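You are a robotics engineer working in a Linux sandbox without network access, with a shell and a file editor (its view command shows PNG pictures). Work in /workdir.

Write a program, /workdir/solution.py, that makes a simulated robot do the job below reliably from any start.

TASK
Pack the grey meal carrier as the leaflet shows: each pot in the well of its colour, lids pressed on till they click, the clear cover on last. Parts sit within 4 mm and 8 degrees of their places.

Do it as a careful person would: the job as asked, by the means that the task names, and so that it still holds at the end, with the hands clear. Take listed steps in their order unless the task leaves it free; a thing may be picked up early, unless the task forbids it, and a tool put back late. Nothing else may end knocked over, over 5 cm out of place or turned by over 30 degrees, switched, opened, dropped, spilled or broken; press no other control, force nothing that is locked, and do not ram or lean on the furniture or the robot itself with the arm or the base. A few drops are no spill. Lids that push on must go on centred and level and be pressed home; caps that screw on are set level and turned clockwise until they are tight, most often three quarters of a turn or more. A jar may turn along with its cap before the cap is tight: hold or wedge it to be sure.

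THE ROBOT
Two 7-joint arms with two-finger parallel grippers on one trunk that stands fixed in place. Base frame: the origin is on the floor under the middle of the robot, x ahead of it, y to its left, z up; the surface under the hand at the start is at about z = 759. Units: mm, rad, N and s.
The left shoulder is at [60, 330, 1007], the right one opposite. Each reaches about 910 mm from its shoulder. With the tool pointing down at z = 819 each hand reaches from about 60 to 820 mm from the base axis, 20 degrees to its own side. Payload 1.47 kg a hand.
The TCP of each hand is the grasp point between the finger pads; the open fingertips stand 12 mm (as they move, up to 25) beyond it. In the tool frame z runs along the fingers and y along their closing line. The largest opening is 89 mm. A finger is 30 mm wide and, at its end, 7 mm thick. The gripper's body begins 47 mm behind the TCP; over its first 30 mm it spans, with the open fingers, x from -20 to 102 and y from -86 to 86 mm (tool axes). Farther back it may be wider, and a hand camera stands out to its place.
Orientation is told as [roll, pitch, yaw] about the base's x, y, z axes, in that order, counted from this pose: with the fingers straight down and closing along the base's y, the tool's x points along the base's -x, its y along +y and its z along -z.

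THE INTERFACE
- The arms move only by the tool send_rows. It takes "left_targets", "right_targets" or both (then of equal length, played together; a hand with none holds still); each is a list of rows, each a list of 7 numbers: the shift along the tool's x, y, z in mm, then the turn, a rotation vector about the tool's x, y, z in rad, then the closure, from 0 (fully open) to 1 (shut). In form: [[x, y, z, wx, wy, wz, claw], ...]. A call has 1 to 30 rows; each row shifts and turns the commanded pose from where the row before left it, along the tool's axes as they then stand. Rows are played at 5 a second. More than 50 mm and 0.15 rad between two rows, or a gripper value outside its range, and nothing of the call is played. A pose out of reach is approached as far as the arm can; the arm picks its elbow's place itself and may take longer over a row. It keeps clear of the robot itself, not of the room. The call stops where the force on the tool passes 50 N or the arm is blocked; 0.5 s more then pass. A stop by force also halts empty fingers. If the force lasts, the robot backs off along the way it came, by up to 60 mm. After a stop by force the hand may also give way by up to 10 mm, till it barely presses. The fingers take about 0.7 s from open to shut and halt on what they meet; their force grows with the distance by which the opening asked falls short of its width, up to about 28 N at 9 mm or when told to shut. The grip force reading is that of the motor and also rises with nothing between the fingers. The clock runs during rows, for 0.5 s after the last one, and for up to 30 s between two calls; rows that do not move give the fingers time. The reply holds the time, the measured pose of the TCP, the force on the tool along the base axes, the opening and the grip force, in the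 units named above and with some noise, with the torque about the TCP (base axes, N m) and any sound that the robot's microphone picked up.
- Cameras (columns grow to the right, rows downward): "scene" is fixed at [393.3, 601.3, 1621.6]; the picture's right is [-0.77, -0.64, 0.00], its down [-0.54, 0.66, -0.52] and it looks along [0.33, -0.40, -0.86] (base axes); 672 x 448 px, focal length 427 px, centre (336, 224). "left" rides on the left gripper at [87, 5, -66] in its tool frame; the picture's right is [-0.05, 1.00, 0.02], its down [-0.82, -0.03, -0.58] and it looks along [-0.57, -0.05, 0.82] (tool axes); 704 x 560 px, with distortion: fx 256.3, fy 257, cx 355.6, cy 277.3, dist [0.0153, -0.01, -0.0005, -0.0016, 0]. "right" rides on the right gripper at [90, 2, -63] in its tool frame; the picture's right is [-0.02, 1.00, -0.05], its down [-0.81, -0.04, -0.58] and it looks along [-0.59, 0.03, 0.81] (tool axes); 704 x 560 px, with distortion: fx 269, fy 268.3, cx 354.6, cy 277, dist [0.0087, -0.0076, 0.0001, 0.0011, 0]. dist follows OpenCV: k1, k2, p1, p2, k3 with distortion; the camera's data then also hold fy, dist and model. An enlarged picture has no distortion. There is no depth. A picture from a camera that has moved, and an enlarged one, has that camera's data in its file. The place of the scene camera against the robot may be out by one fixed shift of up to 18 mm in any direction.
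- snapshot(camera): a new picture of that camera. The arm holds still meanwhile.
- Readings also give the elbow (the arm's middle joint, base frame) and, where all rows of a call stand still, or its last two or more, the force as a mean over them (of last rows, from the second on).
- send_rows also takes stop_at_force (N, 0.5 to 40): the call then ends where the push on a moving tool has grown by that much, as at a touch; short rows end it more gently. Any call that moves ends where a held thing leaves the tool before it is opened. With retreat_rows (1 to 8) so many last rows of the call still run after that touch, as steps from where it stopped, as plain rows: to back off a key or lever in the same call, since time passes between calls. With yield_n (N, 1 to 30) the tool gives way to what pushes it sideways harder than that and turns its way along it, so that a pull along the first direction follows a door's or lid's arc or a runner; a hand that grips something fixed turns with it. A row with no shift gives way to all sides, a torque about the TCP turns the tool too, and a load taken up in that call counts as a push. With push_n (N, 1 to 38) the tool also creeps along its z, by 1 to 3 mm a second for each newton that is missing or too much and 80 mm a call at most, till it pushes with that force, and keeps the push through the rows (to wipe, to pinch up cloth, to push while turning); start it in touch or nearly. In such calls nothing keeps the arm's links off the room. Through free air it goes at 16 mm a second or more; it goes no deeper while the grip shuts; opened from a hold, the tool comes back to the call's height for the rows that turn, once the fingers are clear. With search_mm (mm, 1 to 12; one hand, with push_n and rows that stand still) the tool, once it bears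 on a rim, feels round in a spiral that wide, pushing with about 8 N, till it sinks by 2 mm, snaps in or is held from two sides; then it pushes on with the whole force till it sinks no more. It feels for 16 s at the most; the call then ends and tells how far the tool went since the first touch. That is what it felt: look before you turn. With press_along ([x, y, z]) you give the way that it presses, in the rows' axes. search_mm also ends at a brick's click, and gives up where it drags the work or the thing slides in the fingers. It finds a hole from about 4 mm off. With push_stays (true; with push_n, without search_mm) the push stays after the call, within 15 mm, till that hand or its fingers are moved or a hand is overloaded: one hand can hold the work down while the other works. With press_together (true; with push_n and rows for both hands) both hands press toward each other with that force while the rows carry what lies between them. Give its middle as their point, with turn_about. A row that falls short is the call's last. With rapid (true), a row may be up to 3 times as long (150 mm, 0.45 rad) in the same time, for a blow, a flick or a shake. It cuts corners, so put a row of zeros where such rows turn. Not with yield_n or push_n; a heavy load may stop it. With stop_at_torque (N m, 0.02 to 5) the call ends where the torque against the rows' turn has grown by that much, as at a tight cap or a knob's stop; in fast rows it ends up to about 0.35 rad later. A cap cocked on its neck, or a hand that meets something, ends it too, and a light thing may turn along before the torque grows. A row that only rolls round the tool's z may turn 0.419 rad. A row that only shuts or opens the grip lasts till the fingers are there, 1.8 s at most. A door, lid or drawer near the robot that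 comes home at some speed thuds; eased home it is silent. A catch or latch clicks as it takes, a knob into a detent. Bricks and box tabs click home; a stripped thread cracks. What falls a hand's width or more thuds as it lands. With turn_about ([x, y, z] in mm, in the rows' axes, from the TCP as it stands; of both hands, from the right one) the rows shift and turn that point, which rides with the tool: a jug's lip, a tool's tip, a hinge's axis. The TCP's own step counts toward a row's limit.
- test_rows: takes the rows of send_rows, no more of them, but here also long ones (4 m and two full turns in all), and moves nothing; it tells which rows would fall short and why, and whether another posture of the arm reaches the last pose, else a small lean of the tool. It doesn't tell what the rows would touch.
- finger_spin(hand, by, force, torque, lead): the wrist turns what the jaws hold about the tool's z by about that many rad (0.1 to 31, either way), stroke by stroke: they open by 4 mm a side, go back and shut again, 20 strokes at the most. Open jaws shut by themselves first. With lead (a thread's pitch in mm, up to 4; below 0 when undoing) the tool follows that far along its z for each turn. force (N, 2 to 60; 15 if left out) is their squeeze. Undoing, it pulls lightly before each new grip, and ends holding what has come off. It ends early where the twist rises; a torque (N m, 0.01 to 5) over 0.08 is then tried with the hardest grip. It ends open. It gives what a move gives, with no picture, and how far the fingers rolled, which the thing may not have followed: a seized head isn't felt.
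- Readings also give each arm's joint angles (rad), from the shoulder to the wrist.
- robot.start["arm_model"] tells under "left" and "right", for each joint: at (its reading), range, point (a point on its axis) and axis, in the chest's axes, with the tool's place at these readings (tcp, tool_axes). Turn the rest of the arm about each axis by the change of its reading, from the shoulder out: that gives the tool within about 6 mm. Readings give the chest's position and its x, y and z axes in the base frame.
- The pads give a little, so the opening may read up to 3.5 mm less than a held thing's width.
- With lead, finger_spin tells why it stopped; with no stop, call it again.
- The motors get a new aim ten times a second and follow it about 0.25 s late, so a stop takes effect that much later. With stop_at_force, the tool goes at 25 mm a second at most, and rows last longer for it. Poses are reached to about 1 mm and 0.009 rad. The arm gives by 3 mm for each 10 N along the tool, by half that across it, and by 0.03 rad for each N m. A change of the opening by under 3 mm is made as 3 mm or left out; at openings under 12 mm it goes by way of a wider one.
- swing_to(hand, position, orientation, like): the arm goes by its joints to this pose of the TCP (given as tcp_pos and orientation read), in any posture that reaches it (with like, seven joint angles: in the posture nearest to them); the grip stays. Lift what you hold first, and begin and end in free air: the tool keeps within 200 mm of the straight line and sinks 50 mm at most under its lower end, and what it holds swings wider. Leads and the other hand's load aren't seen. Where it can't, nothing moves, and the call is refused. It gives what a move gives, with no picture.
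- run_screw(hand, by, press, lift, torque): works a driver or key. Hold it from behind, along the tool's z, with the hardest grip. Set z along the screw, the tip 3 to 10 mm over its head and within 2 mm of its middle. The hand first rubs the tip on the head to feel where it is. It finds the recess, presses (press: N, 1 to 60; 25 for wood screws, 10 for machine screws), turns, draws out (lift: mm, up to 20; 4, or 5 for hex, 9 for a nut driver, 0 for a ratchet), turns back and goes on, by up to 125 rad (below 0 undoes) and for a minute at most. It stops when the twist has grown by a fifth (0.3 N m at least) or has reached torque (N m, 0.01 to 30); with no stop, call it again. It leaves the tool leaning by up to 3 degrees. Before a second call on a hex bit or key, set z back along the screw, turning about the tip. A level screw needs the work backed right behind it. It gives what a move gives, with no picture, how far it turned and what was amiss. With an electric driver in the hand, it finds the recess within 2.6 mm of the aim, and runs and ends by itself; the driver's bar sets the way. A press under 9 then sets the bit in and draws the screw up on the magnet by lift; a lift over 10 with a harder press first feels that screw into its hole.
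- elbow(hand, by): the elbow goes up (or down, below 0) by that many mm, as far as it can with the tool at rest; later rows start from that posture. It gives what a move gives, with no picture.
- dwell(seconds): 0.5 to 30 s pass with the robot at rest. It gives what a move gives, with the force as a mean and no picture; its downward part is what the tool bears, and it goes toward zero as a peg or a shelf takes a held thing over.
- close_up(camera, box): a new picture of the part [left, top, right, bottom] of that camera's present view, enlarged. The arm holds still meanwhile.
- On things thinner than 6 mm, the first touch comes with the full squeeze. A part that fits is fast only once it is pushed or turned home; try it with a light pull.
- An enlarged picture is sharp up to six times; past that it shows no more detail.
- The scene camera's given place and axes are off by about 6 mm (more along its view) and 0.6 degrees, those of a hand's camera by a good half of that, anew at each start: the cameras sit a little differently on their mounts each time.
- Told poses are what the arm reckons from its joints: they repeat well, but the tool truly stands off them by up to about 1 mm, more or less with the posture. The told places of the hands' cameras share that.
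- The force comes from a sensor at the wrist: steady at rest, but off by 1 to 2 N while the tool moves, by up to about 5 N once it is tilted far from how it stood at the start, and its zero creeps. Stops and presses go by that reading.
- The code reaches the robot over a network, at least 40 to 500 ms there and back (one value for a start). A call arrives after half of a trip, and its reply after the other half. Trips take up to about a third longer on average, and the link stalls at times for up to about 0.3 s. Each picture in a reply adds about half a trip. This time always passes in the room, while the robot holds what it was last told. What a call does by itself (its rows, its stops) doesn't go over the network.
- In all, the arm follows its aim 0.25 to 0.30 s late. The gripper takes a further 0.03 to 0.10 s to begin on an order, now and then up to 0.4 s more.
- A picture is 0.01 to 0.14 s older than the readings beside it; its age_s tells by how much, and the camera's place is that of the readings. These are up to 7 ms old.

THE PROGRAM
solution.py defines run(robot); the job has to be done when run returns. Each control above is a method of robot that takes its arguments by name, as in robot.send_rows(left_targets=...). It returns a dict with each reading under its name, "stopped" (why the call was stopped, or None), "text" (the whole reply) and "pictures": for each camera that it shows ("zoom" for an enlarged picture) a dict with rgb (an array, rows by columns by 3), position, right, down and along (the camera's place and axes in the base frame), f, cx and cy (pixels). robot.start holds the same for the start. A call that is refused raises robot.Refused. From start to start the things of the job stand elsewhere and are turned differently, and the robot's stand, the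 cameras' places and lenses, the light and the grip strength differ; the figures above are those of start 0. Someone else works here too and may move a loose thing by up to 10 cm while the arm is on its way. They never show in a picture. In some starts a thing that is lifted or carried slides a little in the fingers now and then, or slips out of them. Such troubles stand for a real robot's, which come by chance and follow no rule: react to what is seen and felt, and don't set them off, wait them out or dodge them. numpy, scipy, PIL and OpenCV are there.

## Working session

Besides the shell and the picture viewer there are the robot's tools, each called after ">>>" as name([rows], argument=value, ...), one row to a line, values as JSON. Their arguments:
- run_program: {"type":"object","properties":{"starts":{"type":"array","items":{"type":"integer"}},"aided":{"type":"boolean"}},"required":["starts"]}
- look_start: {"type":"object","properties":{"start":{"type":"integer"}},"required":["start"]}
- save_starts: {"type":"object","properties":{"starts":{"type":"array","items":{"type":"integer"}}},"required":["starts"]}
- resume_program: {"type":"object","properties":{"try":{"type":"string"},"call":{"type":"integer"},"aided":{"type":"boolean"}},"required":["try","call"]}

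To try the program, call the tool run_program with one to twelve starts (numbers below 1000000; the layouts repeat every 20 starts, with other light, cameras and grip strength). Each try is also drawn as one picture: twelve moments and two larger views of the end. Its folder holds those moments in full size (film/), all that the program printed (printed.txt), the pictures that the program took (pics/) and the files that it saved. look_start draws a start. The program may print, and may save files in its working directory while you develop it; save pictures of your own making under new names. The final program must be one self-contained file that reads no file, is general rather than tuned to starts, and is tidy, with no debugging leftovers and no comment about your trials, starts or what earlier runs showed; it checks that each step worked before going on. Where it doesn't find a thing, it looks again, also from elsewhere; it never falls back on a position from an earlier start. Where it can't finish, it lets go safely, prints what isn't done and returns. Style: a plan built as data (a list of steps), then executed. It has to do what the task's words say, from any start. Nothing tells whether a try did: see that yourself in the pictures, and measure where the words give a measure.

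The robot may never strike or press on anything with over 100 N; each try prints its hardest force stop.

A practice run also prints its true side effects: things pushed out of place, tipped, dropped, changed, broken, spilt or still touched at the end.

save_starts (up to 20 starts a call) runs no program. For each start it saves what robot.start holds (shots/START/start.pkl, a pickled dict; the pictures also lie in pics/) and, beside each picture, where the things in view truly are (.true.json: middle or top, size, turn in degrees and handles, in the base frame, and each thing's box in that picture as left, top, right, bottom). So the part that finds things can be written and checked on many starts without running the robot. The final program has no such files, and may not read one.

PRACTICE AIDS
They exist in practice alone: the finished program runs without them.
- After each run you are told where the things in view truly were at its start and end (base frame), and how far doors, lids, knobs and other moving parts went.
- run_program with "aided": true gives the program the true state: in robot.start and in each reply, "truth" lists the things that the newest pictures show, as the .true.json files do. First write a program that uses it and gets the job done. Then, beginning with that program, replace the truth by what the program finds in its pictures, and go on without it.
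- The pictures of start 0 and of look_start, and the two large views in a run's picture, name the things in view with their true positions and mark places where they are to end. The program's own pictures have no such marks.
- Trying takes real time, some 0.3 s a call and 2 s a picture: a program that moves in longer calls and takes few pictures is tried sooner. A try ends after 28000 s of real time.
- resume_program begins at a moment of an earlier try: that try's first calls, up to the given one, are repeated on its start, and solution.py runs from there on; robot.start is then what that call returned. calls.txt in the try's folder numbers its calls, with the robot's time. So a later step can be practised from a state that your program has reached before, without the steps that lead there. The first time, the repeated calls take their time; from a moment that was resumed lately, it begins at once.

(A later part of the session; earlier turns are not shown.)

View /workdir/runs/002_start0/pics/001_zoom.png

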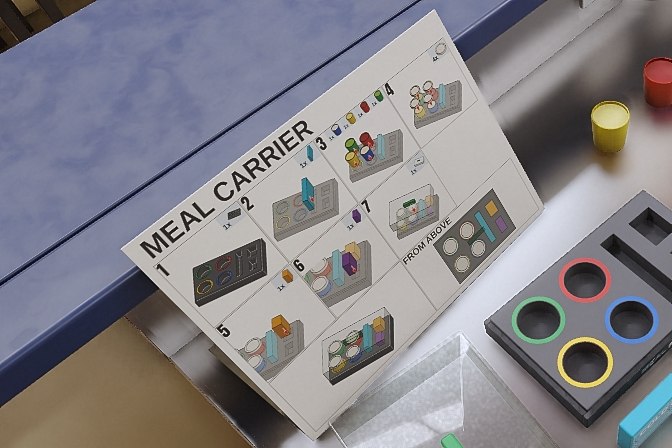

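View /workdir/runs/002_start0/pics/007_zoom.png

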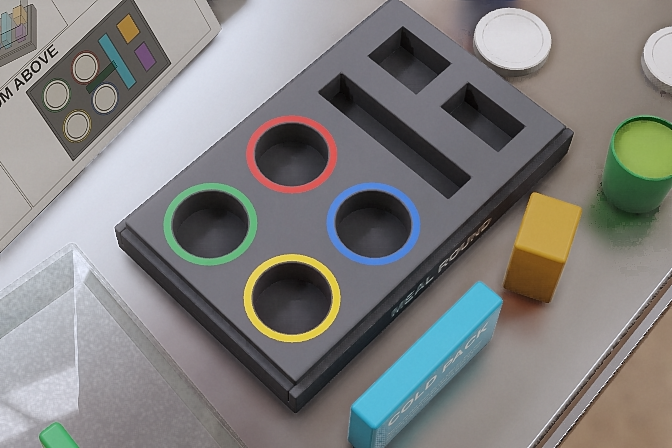

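View /workdir/runs/002_start0/film.png

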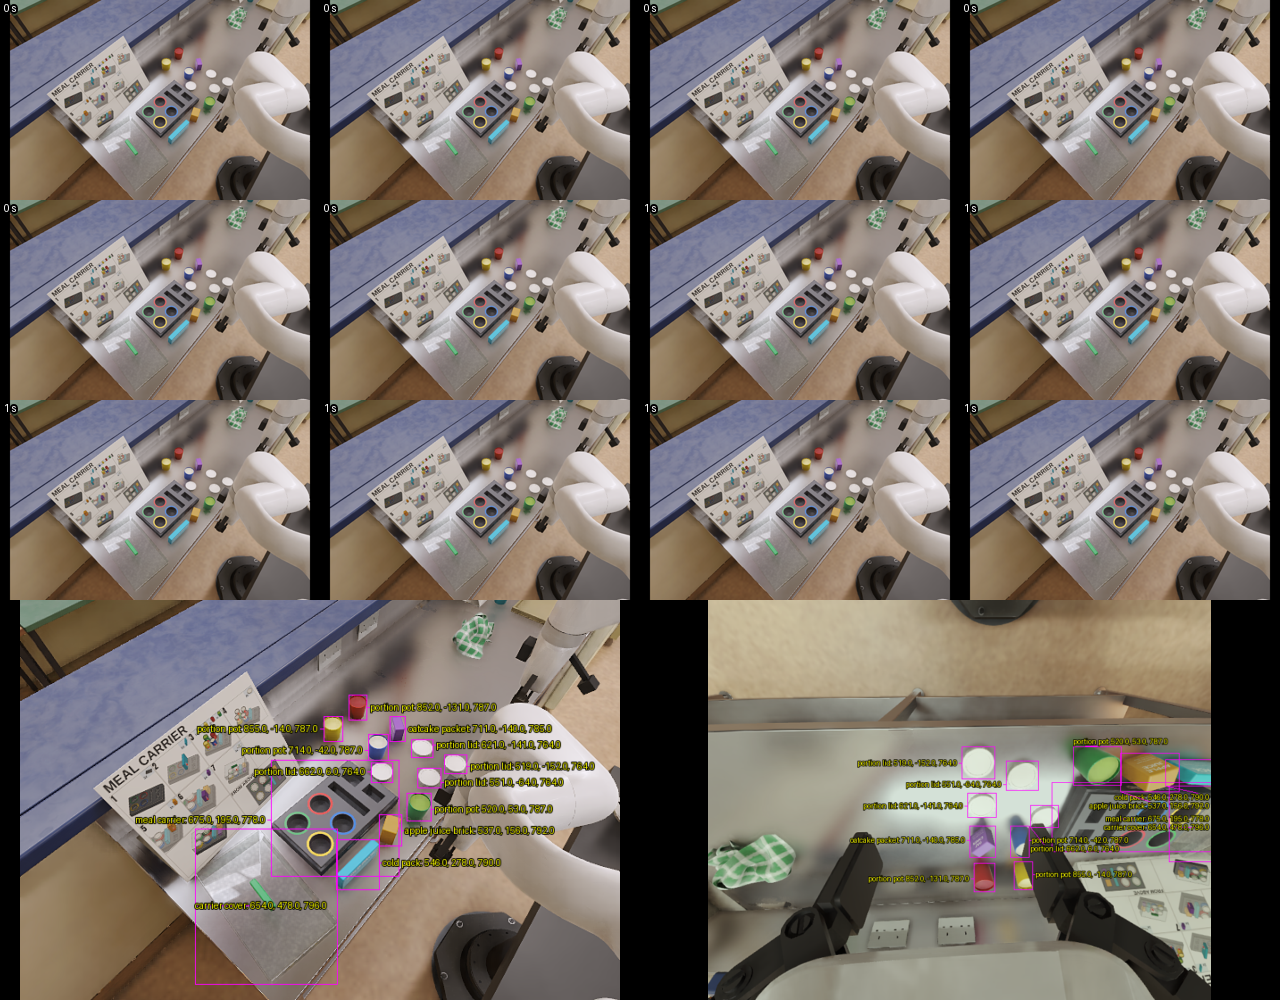

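```bash
cd /workdir; mkdir -p tmp; python3 -c "
import cv2, numpy as np
ims=[cv2.imread(f'runs/002_start0/pics/00{i}_zoom.png') for i in (2,3,4,5,6,8)]
cv2.imwrite('tmp/a.png', np.vstack([np.hstack(ims[0:2]),np.hstack(ims[2:4]),np.hstack(ims[4:6])]))
for k in range(4):
    ims=[cv2.imread(f'shots/{i}/pics/000_scene.png') for i in range(k*6,min(20,k*6+6))]
    while len(ims)<6: ims.append(ims[0]*0)
    cv2.imwrite(f'tmp/s{k}.png', np.vstack([np.hstack(ims[0:2]),np.hstack(ims[2:4]),np.hstack(ims[4:6])]))
"
python3 - <<'E'
import pickle, json
for i in range(20):
    s=pickle.load(open(f'/workdir/shots/{i}/start.pkl','rb'))
    print('==',i, s['left_tcp_pos'], s['right_tcp_pos'], s['left_orientation'], s['pictures']['scene']['position'], s['chest position'], s['pictures']['scene']['f'])
    d={}
    for c in ('scene','left','right'):
        for t in json.load(open(f'/workdir/shots/{i}/pics/000_{c}.true.json'))['things']:
            d[(t['name'],tuple(t['centre']))]=t
    for k,t in d.items(): print('   ',t['name'],t['centre'],t['size'],t['yaw'],t['tilt'],t['foot_top_z'], {a:b for a,b in t.items() if a not in ('name','centre','size','yaw','tilt','foot_top_z','box')} or '')
E
```

```text
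== 0 [403.4, 227.5, 1038.5] [454.1, -198.9, 1023.9] [0.0, 0.0, -0.002] [ 393.3  601.3 1621.6] [-0.1, 0.2, 1006.9] 426.6
    meal carrier [675.0, 195.0, 778.0] [288.0, 179.0, 38.0] -95.0 0 [759.0, 796.0] 
    portion pot [520.0, 53.0, 787.0] [53.0, 53.0, 56.0] -73.0 0 [759.0, 814.0] 
    portion pot [852.0, -131.0, 787.0] [53.0, 53.0, 56.0] -115.0 0 [759.0, 814.0] 
    portion pot [855.0, -14.0, 787.0] [53.0, 53.0, 56.0] -73.0 0 [759.0, 814.0] 
    portion pot [714.0, -42.0, 787.0] [53.0, 53.0, 56.0] -102.0 0 [759.0, 814.0] 
    cold pack [546.0, 278.0, 790.0] [22.0, 124.0, 62.0] -5.0 0 [759.0, 820.0] 
    apple juice brick [537.0, 156.0, 792.0] [36.0, 46.0, 66.0] 19.0 0 [759.0, 824.0] 
    oatcake packet [711.0, -140.0, 785.0] [28.0, 52.0, 52.0] -134.0 0 [759.0, 810.0] 
    carrier cover [654.0, 478.0, 796.0] [288.0, 179.0, 76.0] -10.0 0 [759.0, 834.0] 
    portion lid [551.0, -64.0, 764.0] [60.0, 60.0, 10.0] -103.0 0 [759.0, 769.0] 
    portion lid [519.0, -152.0, 764.0] [60.0, 60.0, 10.0] -74.0 0 [759.0, 769.0] 
    portion lid [662.0, 6.0, 764.0] [60.0, 60.0, 10.0] -93.0 0 [759.0, 769.0] 
    portion lid [621.0, -141.0, 764.0] [60.0, 60.0, 10.0] -97.0 0 [759.0, 769.0] 
== 1 [482.1, 125.6, 1011.9] [399.5, -233.2, 1063.4] [0.0, 0.0, 0.0] [ 507.1  665.7 1538.5] [-0.0, 0.0, 1007.0] 430.2
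    meal carrier [713.0, 114.0, 776.0] [290.0, 180.0, 38.0] -96.0 0 [757.0, 795.0] 
    portion pot [526.0, 12.0, 785.0] [54.0, 54.0, 56.0] -91.0 0 [757.0, 813.0] 
    portion pot [534.0, 86.0, 785.0] [54.0, 54.0, 56.0] -107.0 0 [757.0, 813.0] 
    portion pot [694.0, -148.0, 785.0] [54.0, 54.0, 56.0] -91.0 0 [757.0, 813.0] 
    portion pot [692.0, -256.0, 785.0] [54.0, 54.0, 56.0] -94.0 0 [757.0, 813.0] 
    cold pack [585.0, 197.0, 788.0] [22.0, 125.0, 62.0] 3.0 0 [757.0, 819.0] 
    apple juice brick [913.0, -164.0, 790.0] [36.0, 46.0, 66.0] 58.0 0 [757.0, 823.0] 
    oatcake packet [863.0, -104.0, 783.0] [28.0, 52.0, 52.0] -137.0 0 [757.0, 809.0] 
    carrier cover [699.0, 380.0, 795.0] [290.0, 180.0, 76.0] -10.0 0 [757.0, 833.0] 
    portion lid [573.0, -74.0, 762.0] [60.0, 60.0, 10.0] -65.0 0 [757.0, 767.0] 
    portion lid [547.0, -229.0, 762.0] [60.0, 60.0, 10.0] -119.0 0 [757.0, 767.0] 
    portion lid [664.0, -83.0, 762.0] [60.0, 60.0, 10.0] -76.0 0 [757.0, 767.0] 
    portion lid [625.0, -208.0, 762.0] [60.0, 60.0, 10.0] -110.0 0 [757.0, 767.0] 
== 2 [433.5, 161.9, 1033.9] [359.4, -155.7, 1093.3] [0.0, 0.0, 0.0] [ 352.2  770.6 1353.1] [-0.1, 0.0, 1007.1] 466.1
    meal carrier [700.0, 137.0, 773.0] [289.0, 179.0, 38.0] -82.0 0 [754.0, 792.0] 
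    portion pot [521.0, 18.0, 782.0] [53.0, 53.0, 56.0] -93.0 0 [754.0, 810.0] 
    portion pot [881.0, -143.0, 782.0] [53.0, 53.0, 56.0] -116.0 0 [754.0, 810.0] 
    portion pot [849.0, -213.0, 782.0] [53.0, 53.0, 56.0] -81.0 0 [754.0, 810.0] 
    portion pot [711.0, -85.0, 782.0] [53.0, 53.0, 56.0] -60.0 0 [754.0, 810.0] 
    cold pack [554.0, 227.0, 785.0] [22.0, 124.0, 62.0] 12.0 0 [754.0, 816.0] 
    apple juice brick [565.0, 107.0, 787.0] [36.0, 46.0, 66.0] 19.0 0 [754.0, 820.0] 
    oatcake packet [717.0, -231.0, 780.0] [28.0, 52.0, 52.0] -109.0 0 [754.0, 806.0] 
    carrier cover [719.0, 405.0, 792.0] [289.0, 179.0, 76.0] -6.0 0 [755.0, 830.0] 
    portion lid [534.0, -58.0, 760.0] [60.0, 60.0, 10.0] -108.0 0 [754.0, 765.0] 
    portion lid [514.0, -212.0, 760.0] [60.0, 60.0, 10.0] -74.0 0 [754.0, 765.0] 
    portion lid [612.0, -68.0, 760.0] [60.0, 60.0, 10.0] -121.0 0 [754.0, 765.0] 
    portion lid [639.0, -192.0, 760.0] [60.0, 60.0, 10.0] -65.0 0 [754.0, 765.0] 
== 3 [428.3, 269.2, 1039.6] [434.2, -161.3, 1053.2] [0.002, -0.002, 0.0] [ 283.   772.3 1378.7] [-0.1, -0.2, 1007.0] 474.3
    meal carrier [694.0, 196.0, 782.0] [280.0, 174.0, 37.0] -91.0 0 [763.0, 800.0] 
    portion pot [717.0, -51.0, 790.0] [52.0, 52.0, 54.0] -92.0 0 [763.0, 817.0] 
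    portion pot [835.0, -141.0, 790.0] [52.0, 52.0, 54.0] -117.0 0 [763.0, 817.0] 
    portion pot [837.0, -49.0, 790.0] [52.0, 52.0, 54.0] -104.0 0 [763.0, 817.0] 
    portion pot [684.0, -146.0, 790.0] [52.0, 52.0, 54.0] -104.0 0 [763.0, 817.0] 
    cold pack [526.0, 262.0, 793.0] [21.0, 121.0, 60.0] 28.0 0 [763.0, 823.0] 
    apple juice brick [562.0, 138.0, 795.0] [35.0, 44.0, 64.0] -16.0 0 [763.0, 827.0] 
    oatcake packet [505.0, 56.0, 788.0] [27.0, 50.0, 50.0] 14.0 0 [763.0, 813.0] 
    carrier cover [658.0, 471.0, 800.0] [280.0, 174.0, 73.0] -8.0 0 [763.0, 837.0] 
    portion lid [553.0, -9.0, 768.0] [58.0, 58.0, 10.0] -94.0 0 [763.0, 773.0] 
    portion lid [526.0, -106.0, 768.0] [58.0, 58.0, 10.0] -100.0 0 [763.0, 773.0] 
    portion lid [634.0, -40.0, 768.0] [58.0, 58.0, 10.0] -98.0 0 [763.0, 773.0] 
    portion lid [622.0, -116.0, 768.0] [58.0, 58.0, 10.0] -83.0 0 [763.0, 773.0] 
== 4 [447.4, 117.7, 1052.8] [433.2, -163.0, 1052.5] [0.0, 0.0, 0.0] [ 571.9  801.8 1417.8] [-0.0, 0.2, 1007.1] 484.9
    meal carrier [686.0, 134.0, 777.0] [281.0, 175.0, 37.0] -99.0 0 [759.0, 795.0] 
    portion pot [684.0, -239.0, 786.0] [52.0, 52.0, 54.0] -98.0 0 [759.0, 813.0] 
    portion pot [518.0, 27.0, 786.0] [52.0, 52.0, 54.0] -96.0 0 [759.0, 813.0] 
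    portion pot [865.0, -141.0, 786.0] [52.0, 52.0, 54.0] -68.0 0 [759.0, 813.0] 
    portion pot [524.0, 128.0, 786.0] [52.0, 52.0, 54.0] -113.0 0 [759.0, 813.0] 
    cold pack [572.0, 234.0, 789.0] [21.0, 121.0, 60.0] -20.0 0 [759.0, 819.0] 
    apple juice brick [716.0, -65.0, 791.0] [35.0, 45.0, 64.0] -39.0 0 [759.0, 823.0] 
    oatcake packet [792.0, -187.0, 784.0] [27.0, 50.0, 50.0] -31.0 0 [759.0, 809.0] 
    carrier cover [688.0, 428.0, 795.0] [281.0, 175.0, 74.0] -12.0 0 [759.0, 832.0] 
    portion lid [537.0, -99.0, 764.0] [58.0, 58.0, 10.0] -107.0 0 [759.0, 769.0] 
    portion lid [523.0, -207.0, 764.0] [58.0, 58.0, 10.0] -108.0 0 [759.0, 769.0] 
    portion lid [604.0, -52.0, 764.0] [58.0, 58.0, 10.0] -121.0 0 [759.0, 769.0] 
    portion lid [624.0, -171.0, 764.0] [58.0, 58.0, 10.0] -107.0 0 [759.0, 769.0] 
== 5 [340.2, 194.0, 1118.7] [432.5, -164.7, 1033.0] [0.0, 0.0, 0.002] [ 455.8  859.9 1379.8] [0.0, 0.1, 1007.0] 501.4
    meal carrier [685.0, 201.0, 785.0] [283.0, 176.0, 37.0] -87.0 0 [767.0, 804.0] 
    portion pot [724.0, -16.0, 794.0] [52.0, 52.0, 55.0] -97.0 0 [767.0, 821.0] 
    portion pot [526.0, 101.0, 794.0] [52.0, 52.0, 55.0] -80.0 0 [767.0, 821.0] 
    portion pot [726.0, -125.0, 794.0] [52.0, 52.0, 55.0] -141.0 0 [767.0, 821.0] 
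    portion pot [836.0, -13.0, 794.0] [52.0, 52.0, 55.0] -123.0 0 [767.0, 821.0] 
    cold pack [512.0, 288.0, 797.0] [21.0, 122.0, 61.0] 16.0 0 [767.0, 827.0] 
    apple juice brick [543.0, 186.0, 799.0] [35.0, 45.0, 64.0] 2.0 0 [767.0, 831.0] 
    oatcake packet [836.0, -167.0, 792.0] [27.0, 51.0, 51.0] -87.0 0 [767.0, 817.0] 
    carrier cover [671.0, 464.0, 804.0] [283.0, 176.0, 74.0] -1.0 0 [767.0, 841.0] 
    portion lid [550.0, -10.0, 772.0] [59.0, 59.0, 10.0] -104.0 0 [767.0, 777.0] 
    portion lid [532.0, -114.0, 772.0] [59.0, 59.0, 10.0] -72.0 0 [767.0, 777.0] 
    portion lid [619.0, -36.0, 772.0] [59.0, 59.0, 10.0] -57.0 0 [767.0, 777.0] 
    portion lid [625.0, -129.0, 772.0] [59.0, 59.0, 10.0] -78.0 0 [767.0, 777.0] 
== 6 [416.3, 202.7, 1071.3] [416.9, -200.6, 1077.9] [-0.002, -0.002, 0.002] [ 594.3  800.8 1387.1] [0.0, -0.2, 1007.1] 512.7
    meal carrier [731.0, 140.0, 779.0] [273.0, 169.0, 36.0] -83.0 0 [761.0, 797.0] 
    portion pot [764.0, -182.0, 788.0] [50.0, 50.0, 53.0] -87.0 0 [761.0, 814.0] 
    portion pot [856.0, -23.0, 788.0] [50.0, 50.0, 53.0] -62.0 0 [761.0, 814.0] 
    portion pot [573.0, 24.0, 788.0] [50.0, 50.0, 53.0] -95.0 0 [761.0, 814.0] 
    portion pot [731.0, -113.0, 788.0] [50.0, 50.0, 53.0] -114.0 0 [761.0, 814.0] 
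    cold pack [592.0, 241.0, 790.0] [21.0, 118.0, 58.0] -19.0 0 [761.0, 820.0] 
    apple juice brick [613.0, 94.0, 792.0] [34.0, 43.0, 62.0] 2.0 0 [761.0, 823.0] 
    oatcake packet [820.0, -263.0, 786.0] [26.0, 49.0, 49.0] -100.0 0 [761.0, 810.0] 
    carrier cover [725.0, 401.0, 797.0] [273.0, 169.0, 72.0] -7.0 0 [761.0, 833.0] 
    portion lid [582.0, -133.0, 766.0] [56.0, 56.0, 10.0] -119.0 0 [761.0, 771.0] 
    portion lid [554.0, -234.0, 766.0] [56.0, 56.0, 10.0] -98.0 0 [761.0, 771.0] 
    portion lid [627.0, -52.0, 766.0] [56.0, 56.0, 10.0] -93.0 0 [761.0, 771.0] 
    portion lid [642.0, -199.0, 766.0] [56.0, 56.0, 10.0] -103.0 0 [761.0, 771.0] 
== 7 [436.5, 153.8, 1039.2] [358.0, -158.4, 1102.7] [0.0, 0.0, 0.0] [ 388.7  726.8 1498.2] [-0.0, -0.1, 1006.9] 460.9
    meal carrier [712.0, 171.0, 776.0] [272.0, 169.0, 36.0] -109.0 0 [758.0, 793.0] 
    portion pot [870.0, -174.0, 784.0] [50.0, 50.0, 52.0] -109.0 0 [758.0, 810.0] 
    portion pot [535.0, 144.0, 784.0] [50.0, 50.0, 52.0] -109.0 0 [758.0, 810.0] 
    portion pot [543.0, 7.0, 784.0] [50.0, 50.0, 52.0] -78.0 0 [758.0, 810.0] 
    portion pot [866.0, -81.0, 784.0] [50.0, 50.0, 52.0] -139.0 0 [758.0, 810.0] 
    cold pack [591.0, 237.0, 787.0] [21.0, 117.0, 58.0] -11.0 0 [758.0, 816.0] 
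    apple juice brick [715.0, -86.0, 789.0] [34.0, 43.0, 62.0] -15.0 0 [758.0, 820.0] 
    oatcake packet [733.0, -237.0, 782.0] [26.0, 49.0, 49.0] -41.0 0 [758.0, 806.0] 
    carrier cover [708.0, 457.0, 793.0] [272.0, 169.0, 71.0] -7.0 0 [758.0, 829.0] 
    portion lid [560.0, -69.0, 763.0] [56.0, 56.0, 10.0] -73.0 0 [758.0, 768.0] 
    portion lid [550.0, -139.0, 763.0] [56.0, 56.0, 10.0] -109.0 0 [758.0, 768.0] 
    portion lid [652.0, -82.0, 763.0] [56.0, 56.0, 10.0] -105.0 0 [758.0, 768.0] 
    portion lid [639.0, -166.0, 763.0] [56.0, 56.0, 10.0] -81.0 0 [758.0, 768.0] 
== 8 [396.2, 239.5, 1047.7] [376.0, -108.6, 1098.6] [0.0, 0.0, 0.0] [ 281.1  744.3 1540.7] [0.1, 0.1, 1006.8] 419.0
    meal carrier [665.0, 272.0, 774.0] [279.0, 173.0, 37.0] -88.0 0 [755.0, 792.0] 
    portion pot [711.0, -100.0, 782.0] [52.0, 52.0, 54.0] -68.0 0 [755.0, 809.0] 
    portion pot [720.0, 29.0, 782.0] [52.0, 52.0, 54.0] -73.0 0 [755.0, 809.0] 
    portion pot [518.0, 183.0, 782.0] [52.0, 52.0, 54.0] -75.0 0 [755.0, 809.0] 
    portion pot [528.0, 107.0, 782.0] [52.0, 52.0, 54.0] -90.0 0 [755.0, 809.0] 
    cold pack [537.0, 330.0, 785.0] [21.0, 120.0, 60.0] 8.0 0 [755.0, 815.0] 
    apple juice brick [870.0, -41.0, 787.0] [35.0, 44.0, 64.0] 98.0 0 [755.0, 819.0] 
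    oatcake packet [842.0, 103.0, 781.0] [27.0, 50.0, 50.0] 72.0 0 [755.0, 806.0] 
    carrier cover [593.0, 552.0, 792.0] [279.0, 173.0, 73.0] 12.0 0 [756.0, 829.0] 
    portion lid [575.0, 29.0, 761.0] [58.0, 58.0, 10.0] -75.0 0 [755.0, 766.0] 
    portion lid [536.0, -87.0, 761.0] [58.0, 58.0, 10.0] -83.0 0 [755.0, 766.0] 
    portion lid [650.0, 25.0, 761.0] [58.0, 58.0, 10.0] -83.0 0 [755.0, 766.0] 
    portion lid [643.0, -53.0, 761.0] [58.0, 58.0, 10.0] -92.0 0 [755.0, 766.0] 
== 9 [451.5, 101.5, 1051.1] [415.8, -203.1, 1071.5] [0.0, 0.0, 0.0] [ 418.1  767.7 1413.8] [0.1, 0.1, 1007.0] 478.2
    meal carrier [707.0, 133.0, 770.0] [277.0, 172.0, 36.0] -100.0 0 [752.0, 788.0] 
    portion pot [553.0, -7.0, 779.0] [51.0, 51.0, 54.0] -110.0 0 [752.0, 805.0] 
    portion pot [711.0, -92.0, 779.0] [51.0, 51.0, 54.0] -100.0 0 [752.0, 805.0] 
    portion pot [689.0, -262.0, 779.0] [51.0, 51.0, 54.0] -118.0 0 [752.0, 805.0] 
    portion pot [766.0, -200.0, 779.0] [51.0, 51.0, 54.0] -99.0 0 [752.0, 805.0] 
    cold pack [554.0, 197.0, 781.0] [21.0, 119.0, 59.0] 14.0 0 [752.0, 811.0] 
    apple juice brick [855.0, -122.0, 783.0] [34.0, 44.0, 63.0] 169.0 0 [752.0, 815.0] 
    oatcake packet [571.0, 60.0, 777.0] [27.0, 50.0, 50.0] -4.0 0 [752.0, 801.0] 
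    carrier cover [716.0, 405.0, 788.0] [277.0, 172.0, 73.0] -11.0 0 [752.0, 824.0] 
    portion lid [545.0, -118.0, 757.0] [57.0, 57.0, 10.0] -62.0 0 [752.0, 762.0] 
    portion lid [507.0, -225.0, 757.0] [57.0, 57.0, 10.0] -95.0 0 [752.0, 762.0] 
    portion lid [622.0, -107.0, 757.0] [57.0, 57.0, 10.0] -93.0 0 [752.0, 762.0] 
    portion lid [640.0, -202.0, 757.0] [57.0, 57.0, 10.0] -80.0 0 [752.0, 762.0] 
== 10 [346.4, 183.9, 1123.8] [379.0, -99.8, 1069.1] [0.002, -0.002, -0.003] [ 365.7  609.6 1629. ] [-0.2, 0.1, 1006.9] 423.7
    meal carrier [680.0, 210.0, 786.0] [268.0, 166.0, 35.0] -94.0 0 [768.0, 803.0] 
    portion pot [722.0, 10.0, 794.0] [50.0, 50.0, 52.0] -96.0 0 [768.0, 820.0] 
    portion pot [883.0, -88.0, 794.0] [50.0, 50.0, 52.0] -71.0 0 [768.0, 820.0] 
    portion pot [691.0, -131.0, 794.0] [50.0, 50.0, 52.0] -130.0 0 [768.0, 820.0] 
    portion pot [823.0, -22.0, 794.0] [50.0, 50.0, 52.0] -71.0 0 [768.0, 820.0] 
    cold pack [552.0, 260.0, 797.0] [20.0, 115.0, 57.0] 21.0 0 [768.0, 826.0] 
    apple juice brick [541.0, 144.0, 799.0] [33.0, 42.0, 61.0] 16.0 0 [768.0, 829.0] 
    oatcake packet [542.0, 71.0, 792.0] [26.0, 48.0, 48.0] 8.0 0 [768.0, 816.0] 
    carrier cover [627.0, 498.0, 803.0] [268.0, 166.0, 70.0] 12.0 0 [768.0, 839.0] 
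    portion lid [532.0, -35.0, 773.0] [55.0, 55.0, 10.0] -105.0 0 [768.0, 778.0] 
    portion lid [592.0, -149.0, 773.0] [55.0, 55.0, 10.0] -63.0 0 [768.0, 778.0] 
    portion lid [598.0, -1.0, 773.0] [55.0, 55.0, 10.0] -71.0 0 [768.0, 778.0] 
    portion lid [629.0, -88.0, 773.0] [55.0, 55.0, 10.0] -106.0 0 [768.0, 778.0] 
== 11 [413.8, 207.6, 1032.8] [424.1, -185.3, 1044.7] [0.0, 0.0, 0.0] [ 534.3  848.5 1358.7] [0.0, 0.2, 1007.1] 504.4
    meal carrier [716.0, 124.0, 787.0] [279.0, 173.0, 37.0] -97.0 0 [769.0, 805.0] 
    portion pot [911.0, -159.0, 796.0] [52.0, 52.0, 54.0] -113.0 0 [769.0, 822.0] 
    portion pot [724.0, -187.0, 796.0] [52.0, 52.0, 54.0] -116.0 0 [769.0, 822.0] 
    portion pot [708.0, -97.0, 796.0] [52.0, 52.0, 54.0] -107.0 0 [769.0, 822.0] 
    portion pot [806.0, -65.0, 796.0] [52.0, 52.0, 54.0] -89.0 0 [769.0, 822.0] 
    cold pack [587.0, 235.0, 798.0] [21.0, 120.0, 60.0] -17.0 0 [769.0, 828.0] 
    apple juice brick [581.0, 83.0, 800.0] [35.0, 44.0, 63.0] -12.0 0 [769.0, 832.0] 
    oatcake packet [527.0, 27.0, 794.0] [27.0, 50.0, 50.0] 6.0 0 [769.0, 819.0] 
    carrier cover [729.0, 415.0, 805.0] [279.0, 173.0, 73.0] -10.0 0 [769.0, 842.0] 
    portion lid [558.0, -85.0, 774.0] [58.0, 58.0, 10.0] -105.0 0 [769.0, 779.0] 
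    portion lid [545.0, -235.0, 774.0] [58.0, 58.0, 10.0] -138.0 0 [769.0, 779.0] 
    portion lid [636.0, -76.0, 774.0] [58.0, 58.0, 10.0] -82.0 0 [769.0, 779.0] 
    portion lid [620.0, -171.0, 774.0] [58.0, 58.0, 10.0] -79.0 0 [769.0, 779.0] 
== 12 [356.1, 162.2, 1103.6] [360.1, -153.7, 1091.9] [0.0, 0.0, 0.002] [ 240.2  752.7 1435.3] [-0.0, 0.1, 1006.9] 505.5
    meal carrier [714.0, 180.0, 786.0] [286.0, 177.0, 37.0] -99.0 0 [768.0, 805.0] 
    portion pot [870.0, -87.0, 795.0] [53.0, 53.0, 55.0] -111.0 0 [768.0, 823.0] 
    portion pot [720.0, -167.0, 795.0] [53.0, 53.0, 55.0] -85.0 0 [768.0, 823.0] 
    portion pot [716.0, -50.0, 795.0] [53.0, 53.0, 55.0] -74.0 0 [768.0, 823.0] 
    portion pot [824.0, -11.0, 795.0] [53.0, 53.0, 55.0] -89.0 0 [768.0, 823.0] 
    cold pack [556.0, 243.0, 798.0] [22.0, 123.0, 61.0] 38.0 0 [768.0, 829.0] 
    apple juice brick [520.0, 149.0, 800.0] [35.0, 45.0, 65.0] 6.0 0 [768.0, 833.0] 
    oatcake packet [533.0, 70.0, 793.0] [28.0, 51.0, 51.0] -18.0 0 [768.0, 819.0] 
    carrier cover [699.0, 474.0, 805.0] [286.0, 177.0, 75.0] -4.0 0 [768.0, 842.0] 
    portion lid [561.0, -42.0, 773.0] [59.0, 59.0, 10.0] -82.0 0 [768.0, 778.0] 
    portion lid [555.0, -172.0, 773.0] [59.0, 59.0, 10.0] -132.0 0 [768.0, 778.0] 
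    portion lid [622.0, -61.0, 773.0] [59.0, 59.0, 10.0] -97.0 0 [768.0, 778.0] 
    portion lid [637.0, -152.0, 773.0] [59.0, 59.0, 10.0] -98.0 0 [768.0, 778.0] 
== 13 [435.4, 156.4, 1061.6] [363.7, -144.3, 1123.6] [0.0, 0.0, -0.002] [ 506.3  736.  1475.8] [-0.1, 0.0, 1007.0] 454.3
    meal carrier [732.0, 134.0, 786.0] [270.0, 168.0, 35.0] -98.0 0 [769.0, 804.0] 
    portion pot [809.0, -91.0, 795.0] [50.0, 50.0, 52.0] -85.0 0 [769.0, 821.0] 
    portion pot [932.0, -210.0, 795.0] [50.0, 50.0, 52.0] -107.0 0 [769.0, 821.0] 
    portion pot [688.0, -209.0, 795.0] [50.0, 50.0, 52.0] -112.0 0 [769.0, 821.0] 
    portion pot [551.0, 15.0, 795.0] [50.0, 50.0, 52.0] -91.0 0 [769.0, 821.0] 
    cold pack [603.0, 220.0, 798.0] [21.0, 117.0, 58.0] -7.0 0 [769.0, 826.0] 
    apple juice brick [593.0, 94.0, 799.0] [34.0, 43.0, 62.0] -16.0 0 [769.0, 830.0] 
    oatcake packet [747.0, -60.0, 793.0] [26.0, 48.0, 48.0] -119.0 0 [769.0, 817.0] 
    carrier cover [715.0, 410.0, 804.0] [270.0, 168.0, 71.0] 9.0 0 [769.0, 839.0] 
    portion lid [588.0, -96.0, 773.0] [56.0, 56.0, 10.0] -74.0 0 [769.0, 778.0] 
    portion lid [554.0, -184.0, 773.0] [56.0, 56.0, 10.0] -98.0 0 [769.0, 778.0] 
    portion lid [668.0, -118.0, 773.0] [56.0, 56.0, 10.0] -59.0 0 [769.0, 778.0] 
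    portion lid [633.0, -166.0, 773.0] [56.0, 56.0, 10.0] -97.0 0 [769.0, 778.0] 
== 14 [369.3, 130.0, 1085.0] [437.9, -148.0, 1034.0] [0.0, 0.0, 0.0] [ 393.   778.  1347.3] [-0.1, -0.1, 1007.0] 519.3
    meal carrier [715.0, 90.0, 779.0] [271.0, 168.0, 35.0] -80.0 0 [761.0, 796.0] 
    portion pot [822.0, -72.0, 787.0] [50.0, 50.0, 52.0] -116.0 0 [761.0, 813.0] 
    portion pot [742.0, -292.0, 787.0] [50.0, 50.0, 52.0] -135.0 0 [761.0, 813.0] 
    portion pot [539.0, -17.0, 787.0] [50.0, 50.0, 52.0] -112.0 0 [761.0, 813.0] 
    portion pot [853.0, -172.0, 787.0] [50.0, 50.0, 52.0] -117.0 0 [761.0, 813.0] 
    cold pack [572.0, 197.0, 790.0] [21.0, 117.0, 58.0] 5.0 0 [761.0, 819.0] 
    apple juice brick [552.0, 57.0, 792.0] [34.0, 43.0, 62.0] -7.0 0 [761.0, 822.0] 
    oatcake packet [661.0, -270.0, 785.0] [26.0, 49.0, 49.0] -90.0 0 [761.0, 809.0] 
    carrier cover [710.0, 384.0, 796.0] [271.0, 168.0, 71.0] -22.0 0 [761.0, 832.0] 
    portion lid [575.0, -96.0, 766.0] [56.0, 56.0, 10.0] -89.0 0 [761.0, 771.0] 
    portion lid [553.0, -227.0, 766.0] [56.0, 56.0, 10.0] -92.0 0 [761.0, 771.0] 
    portion lid [634.0, -117.0, 766.0] [56.0, 56.0, 10.0] -105.0 0 [761.0, 771.0] 
    portion lid [718.0, -212.0, 766.0] [56.0, 56.0, 10.0] -106.0 0 [761.0, 771.0] 
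== 15 [346.6, 182.0, 1113.2] [421.4, -191.5, 1076.4] [0.0, 0.0, 0.0] [ 416.5  573.1 1638.3] [0.1, -0.0, 1006.8] 426.8
    meal carrier [709.0, 152.0, 779.0] [280.0, 174.0, 37.0] -94.0 0 [761.0, 798.0] 
    portion pot [815.0, -230.0, 788.0] [52.0, 52.0, 54.0] -145.0 0 [761.0, 815.0] 
    portion pot [871.0, -109.0, 788.0] [52.0, 52.0, 54.0] -90.0 0 [761.0, 815.0] 
    portion pot [751.0, -127.0, 788.0] [52.0, 52.0, 54.0] -137.0 0 [761.0, 815.0] 
    portion pot [720.0, -207.0, 788.0] [52.0, 52.0, 54.0] -68.0 0 [761.0, 815.0] 
    cold pack [578.0, 233.0, 791.0] [21.0, 121.0, 60.0] 20.0 0 [761.0, 821.0] 
    apple juice brick [543.0, 156.0, 793.0] [35.0, 44.0, 64.0] 33.0 0 [761.0, 825.0] 
    oatcake packet [540.0, 40.0, 786.0] [27.0, 50.0, 50.0] -21.0 0 [761.0, 811.0] 
    carrier cover [691.0, 448.0, 798.0] [280.0, 174.0, 73.0] -12.0 0 [761.0, 834.0] 
    portion lid [581.0, -104.0, 766.0] [58.0, 58.0, 10.0] -88.0 0 [761.0, 771.0] 
    portion lid [583.0, -180.0, 766.0] [58.0, 58.0, 10.0] -63.0 0 [761.0, 771.0] 
    portion lid [647.0, -89.0, 766.0] [58.0, 58.0, 10.0] -107.0 0 [761.0, 771.0] 
    portion lid [645.0, -185.0, 766.0] [58.0, 58.0, 10.0] -108.0 0 [761.0, 771.0] 
== 16 [425.9, 180.5, 1015.6] [463.0, -164.5, 1023.9] [0.0, 0.0, 0.0] [ 565.5  789.4 1470.5] [0.1, -0.1, 1007.0] 459.2
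    meal carrier [723.0, 148.0, 779.0] [281.0, 174.0, 37.0] -107.0 0 [761.0, 798.0] 
    portion pot [736.0, -93.0, 788.0] [52.0, 52.0, 54.0] -110.0 0 [761.0, 815.0] 
    portion pot [823.0, -48.0, 788.0] [52.0, 52.0, 54.0] -100.0 0 [761.0, 815.0] 
    portion pot [545.0, 115.0, 788.0] [52.0, 52.0, 54.0] -84.0 0 [761.0, 815.0] 
    portion pot [540.0, 34.0, 788.0] [52.0, 52.0, 54.0] -85.0 0 [761.0, 815.0] 
    cold pack [572.0, 237.0, 791.0] [21.0, 121.0, 60.0] -2.0 0 [761.0, 821.0] 
    apple juice brick [878.0, -161.0, 793.0] [35.0, 45.0, 64.0] -85.0 0 [761.0, 825.0] 
    oatcake packet [703.0, -188.0, 786.0] [27.0, 50.0, 50.0] 54.0 0 [761.0, 811.0] 
    carrier cover [735.0, 446.0, 798.0] [281.0, 174.0, 74.0] -9.0 0 [761.0, 834.0] 
    portion lid [541.0, -66.0, 766.0] [58.0, 58.0, 10.0] -63.0 0 [761.0, 771.0] 
    portion lid [532.0, -155.0, 766.0] [58.0, 58.0, 10.0] -67.0 0 [761.0, 771.0] 
    portion lid [634.0, -73.0, 766.0] [58.0, 58.0, 10.0] -80.0 0 [761.0, 771.0] 
    portion lid [614.0, -145.0, 766.0] [58.0, 58.0, 10.0] -64.0 0 [761.0, 771.0] 
== 17 [359.1, 156.8, 1098.5] [436.1, -152.4, 1028.1] [-0.002, 0.0, -0.002] [ 288.2  686.6 1473. ] [0.0, -0.1, 1007.1] 441.0
    meal carrier [715.0, 202.0, 775.0] [282.0, 175.0, 37.0] -75.0 0 [756.0, 793.0] 
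    portion pot [752.0, -23.0, 783.0] [52.0, 52.0, 55.0] -105.0 0 [756.0, 811.0] 
    portion pot [821.0, -16.0, 783.0] [52.0, 52.0, 55.0] -87.0 0 [756.0, 811.0] 
    portion pot [726.0, -170.0, 783.0] [52.0, 52.0, 55.0] -112.0 0 [756.0, 811.0] 
    portion pot [870.0, -160.0, 783.0] [52.0, 52.0, 55.0] -97.0 0 [756.0, 811.0] 
    cold pack [560.0, 280.0, 786.0] [21.0, 122.0, 60.0] 29.0 0 [756.0, 817.0] 
    apple juice brick [570.0, 166.0, 788.0] [35.0, 45.0, 64.0] -17.0 0 [756.0, 820.0] 
    oatcake packet [553.0, 43.0, 782.0] [27.0, 51.0, 51.0] 17.0 0 [756.0, 807.0] 
    carrier cover [679.0, 463.0, 793.0] [282.0, 175.0, 74.0] 11.0 0 [756.0, 830.0] 
    portion lid [567.0, -51.0, 761.0] [58.0, 58.0, 10.0] -117.0 0 [756.0, 766.0] 
    portion lid [598.0, -192.0, 761.0] [58.0, 58.0, 10.0] -96.0 0 [756.0, 766.0] 
    portion lid [656.0, -52.0, 761.0] [58.0, 58.0, 10.0] -83.0 0 [756.0, 766.0] 
    portion lid [646.0, -134.0, 761.0] [58.0, 58.0, 10.0] -93.0 0 [756.0, 766.0] 
== 18 [439.6, 143.9, 1047.5] [426.4, -179.3, 1015.8] [0.0, 0.0, 0.0] [ 372.5  768.  1922.8] [0.1, 0.0, 1006.8] 547.9
    meal carrier [711.0, 112.0, 785.0] [280.0, 174.0, 37.0] -94.0 0 [767.0, 803.0] 
    portion pot [537.0, 19.0, 794.0] [52.0, 52.0, 54.0] -109.0 0 [767.0, 821.0] 
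    portion pot [743.0, -122.0, 794.0] [52.0, 52.0, 54.0] -53.0 0 [767.0, 821.0] 
    portion pot [864.0, -246.0, 794.0] [52.0, 52.0, 54.0] -93.0 0 [767.0, 821.0] 
    portion pot [688.0, -227.0, 794.0] [52.0, 52.0, 54.0] -61.0 0 [767.0, 821.0] 
    cold pack [591.0, 189.0, 797.0] [21.0, 121.0, 60.0] 6.0 0 [767.0, 826.0] 
    apple juice brick [556.0, 103.0, 798.0] [35.0, 44.0, 64.0] 9.0 0 [767.0, 830.0] 
    oatcake packet [871.0, -124.0, 792.0] [27.0, 50.0, 50.0] 147.0 0 [767.0, 817.0] 
    carrier cover [704.0, 435.0, 803.0] [280.0, 174.0, 73.0] -11.0 0 [767.0, 840.0] 
    portion lid [578.0, -73.0, 772.0] [58.0, 58.0, 10.0] -91.0 0 [767.0, 777.0] 
    portion lid [565.0, -218.0, 772.0] [58.0, 58.0, 10.0] -102.0 0 [767.0, 777.0] 
    portion lid [664.0, -86.0, 772.0] [58.0, 58.0, 10.0] -92.0 0 [767.0, 777.0] 
    portion lid [639.0, -178.0, 772.0] [58.0, 58.0, 10.0] -86.0 0 [767.0, 777.0] 
== 19 [435.2, 156.2, 1005.5] [421.6, -190.9, 1016.3] [0.0, -0.002, -0.002] [ 374.8 -272.6 1635.7] [0.0, -0.1, 1006.9] 552.4
    meal carrier [725.0, 150.0, 772.0] [287.0, 178.0, 38.0] -89.0 0 [753.0, 791.0] 
    portion pot [867.0, -104.0, 781.0] [53.0, 53.0, 55.0] -107.0 0 [753.0, 809.0] 
    portion pot [724.0, -68.0, 781.0] [53.0, 53.0, 55.0] -85.0 0 [753.0, 809.0] 
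    portion pot [700.0, -203.0, 781.0] [53.0, 53.0, 55.0] -83.0 0 [753.0, 809.0] 
    portion pot [874.0, -201.0, 781.0] [53.0, 53.0, 55.0] -124.0 0 [753.0, 809.0] 
    cold pack [555.0, 239.0, 784.0] [22.0, 124.0, 61.0] -11.0 0 [753.0, 815.0] 
    apple juice brick [599.0, 130.0, 786.0] [36.0, 45.0, 65.0] -11.0 0 [753.0, 818.0] 
    oatcake packet [544.0, 29.0, 779.0] [28.0, 51.0, 51.0] -13.0 0 [753.0, 805.0] 
    carrier cover [704.0, 431.0, 791.0] [287.0, 178.0, 75.0] 8.0 0 [753.0, 828.0] 
    portion lid [583.0, -45.0, 758.0] [59.0, 59.0, 10.0] -96.0 0 [753.0, 764.0] 
    portion lid [566.0, -151.0, 758.0] [59.0, 59.0, 10.0] -99.0 0 [753.0, 764.0] 
    portion lid [776.0, -28.0, 758.0] [59.0, 59.0, 10.0] -93.0 0 [753.0, 764.0] 
    portion lid [667.0, -117.0, 758.0] [59.0, 59.0, 10.0] -71.0 0 [753.0, 764.0] 
```

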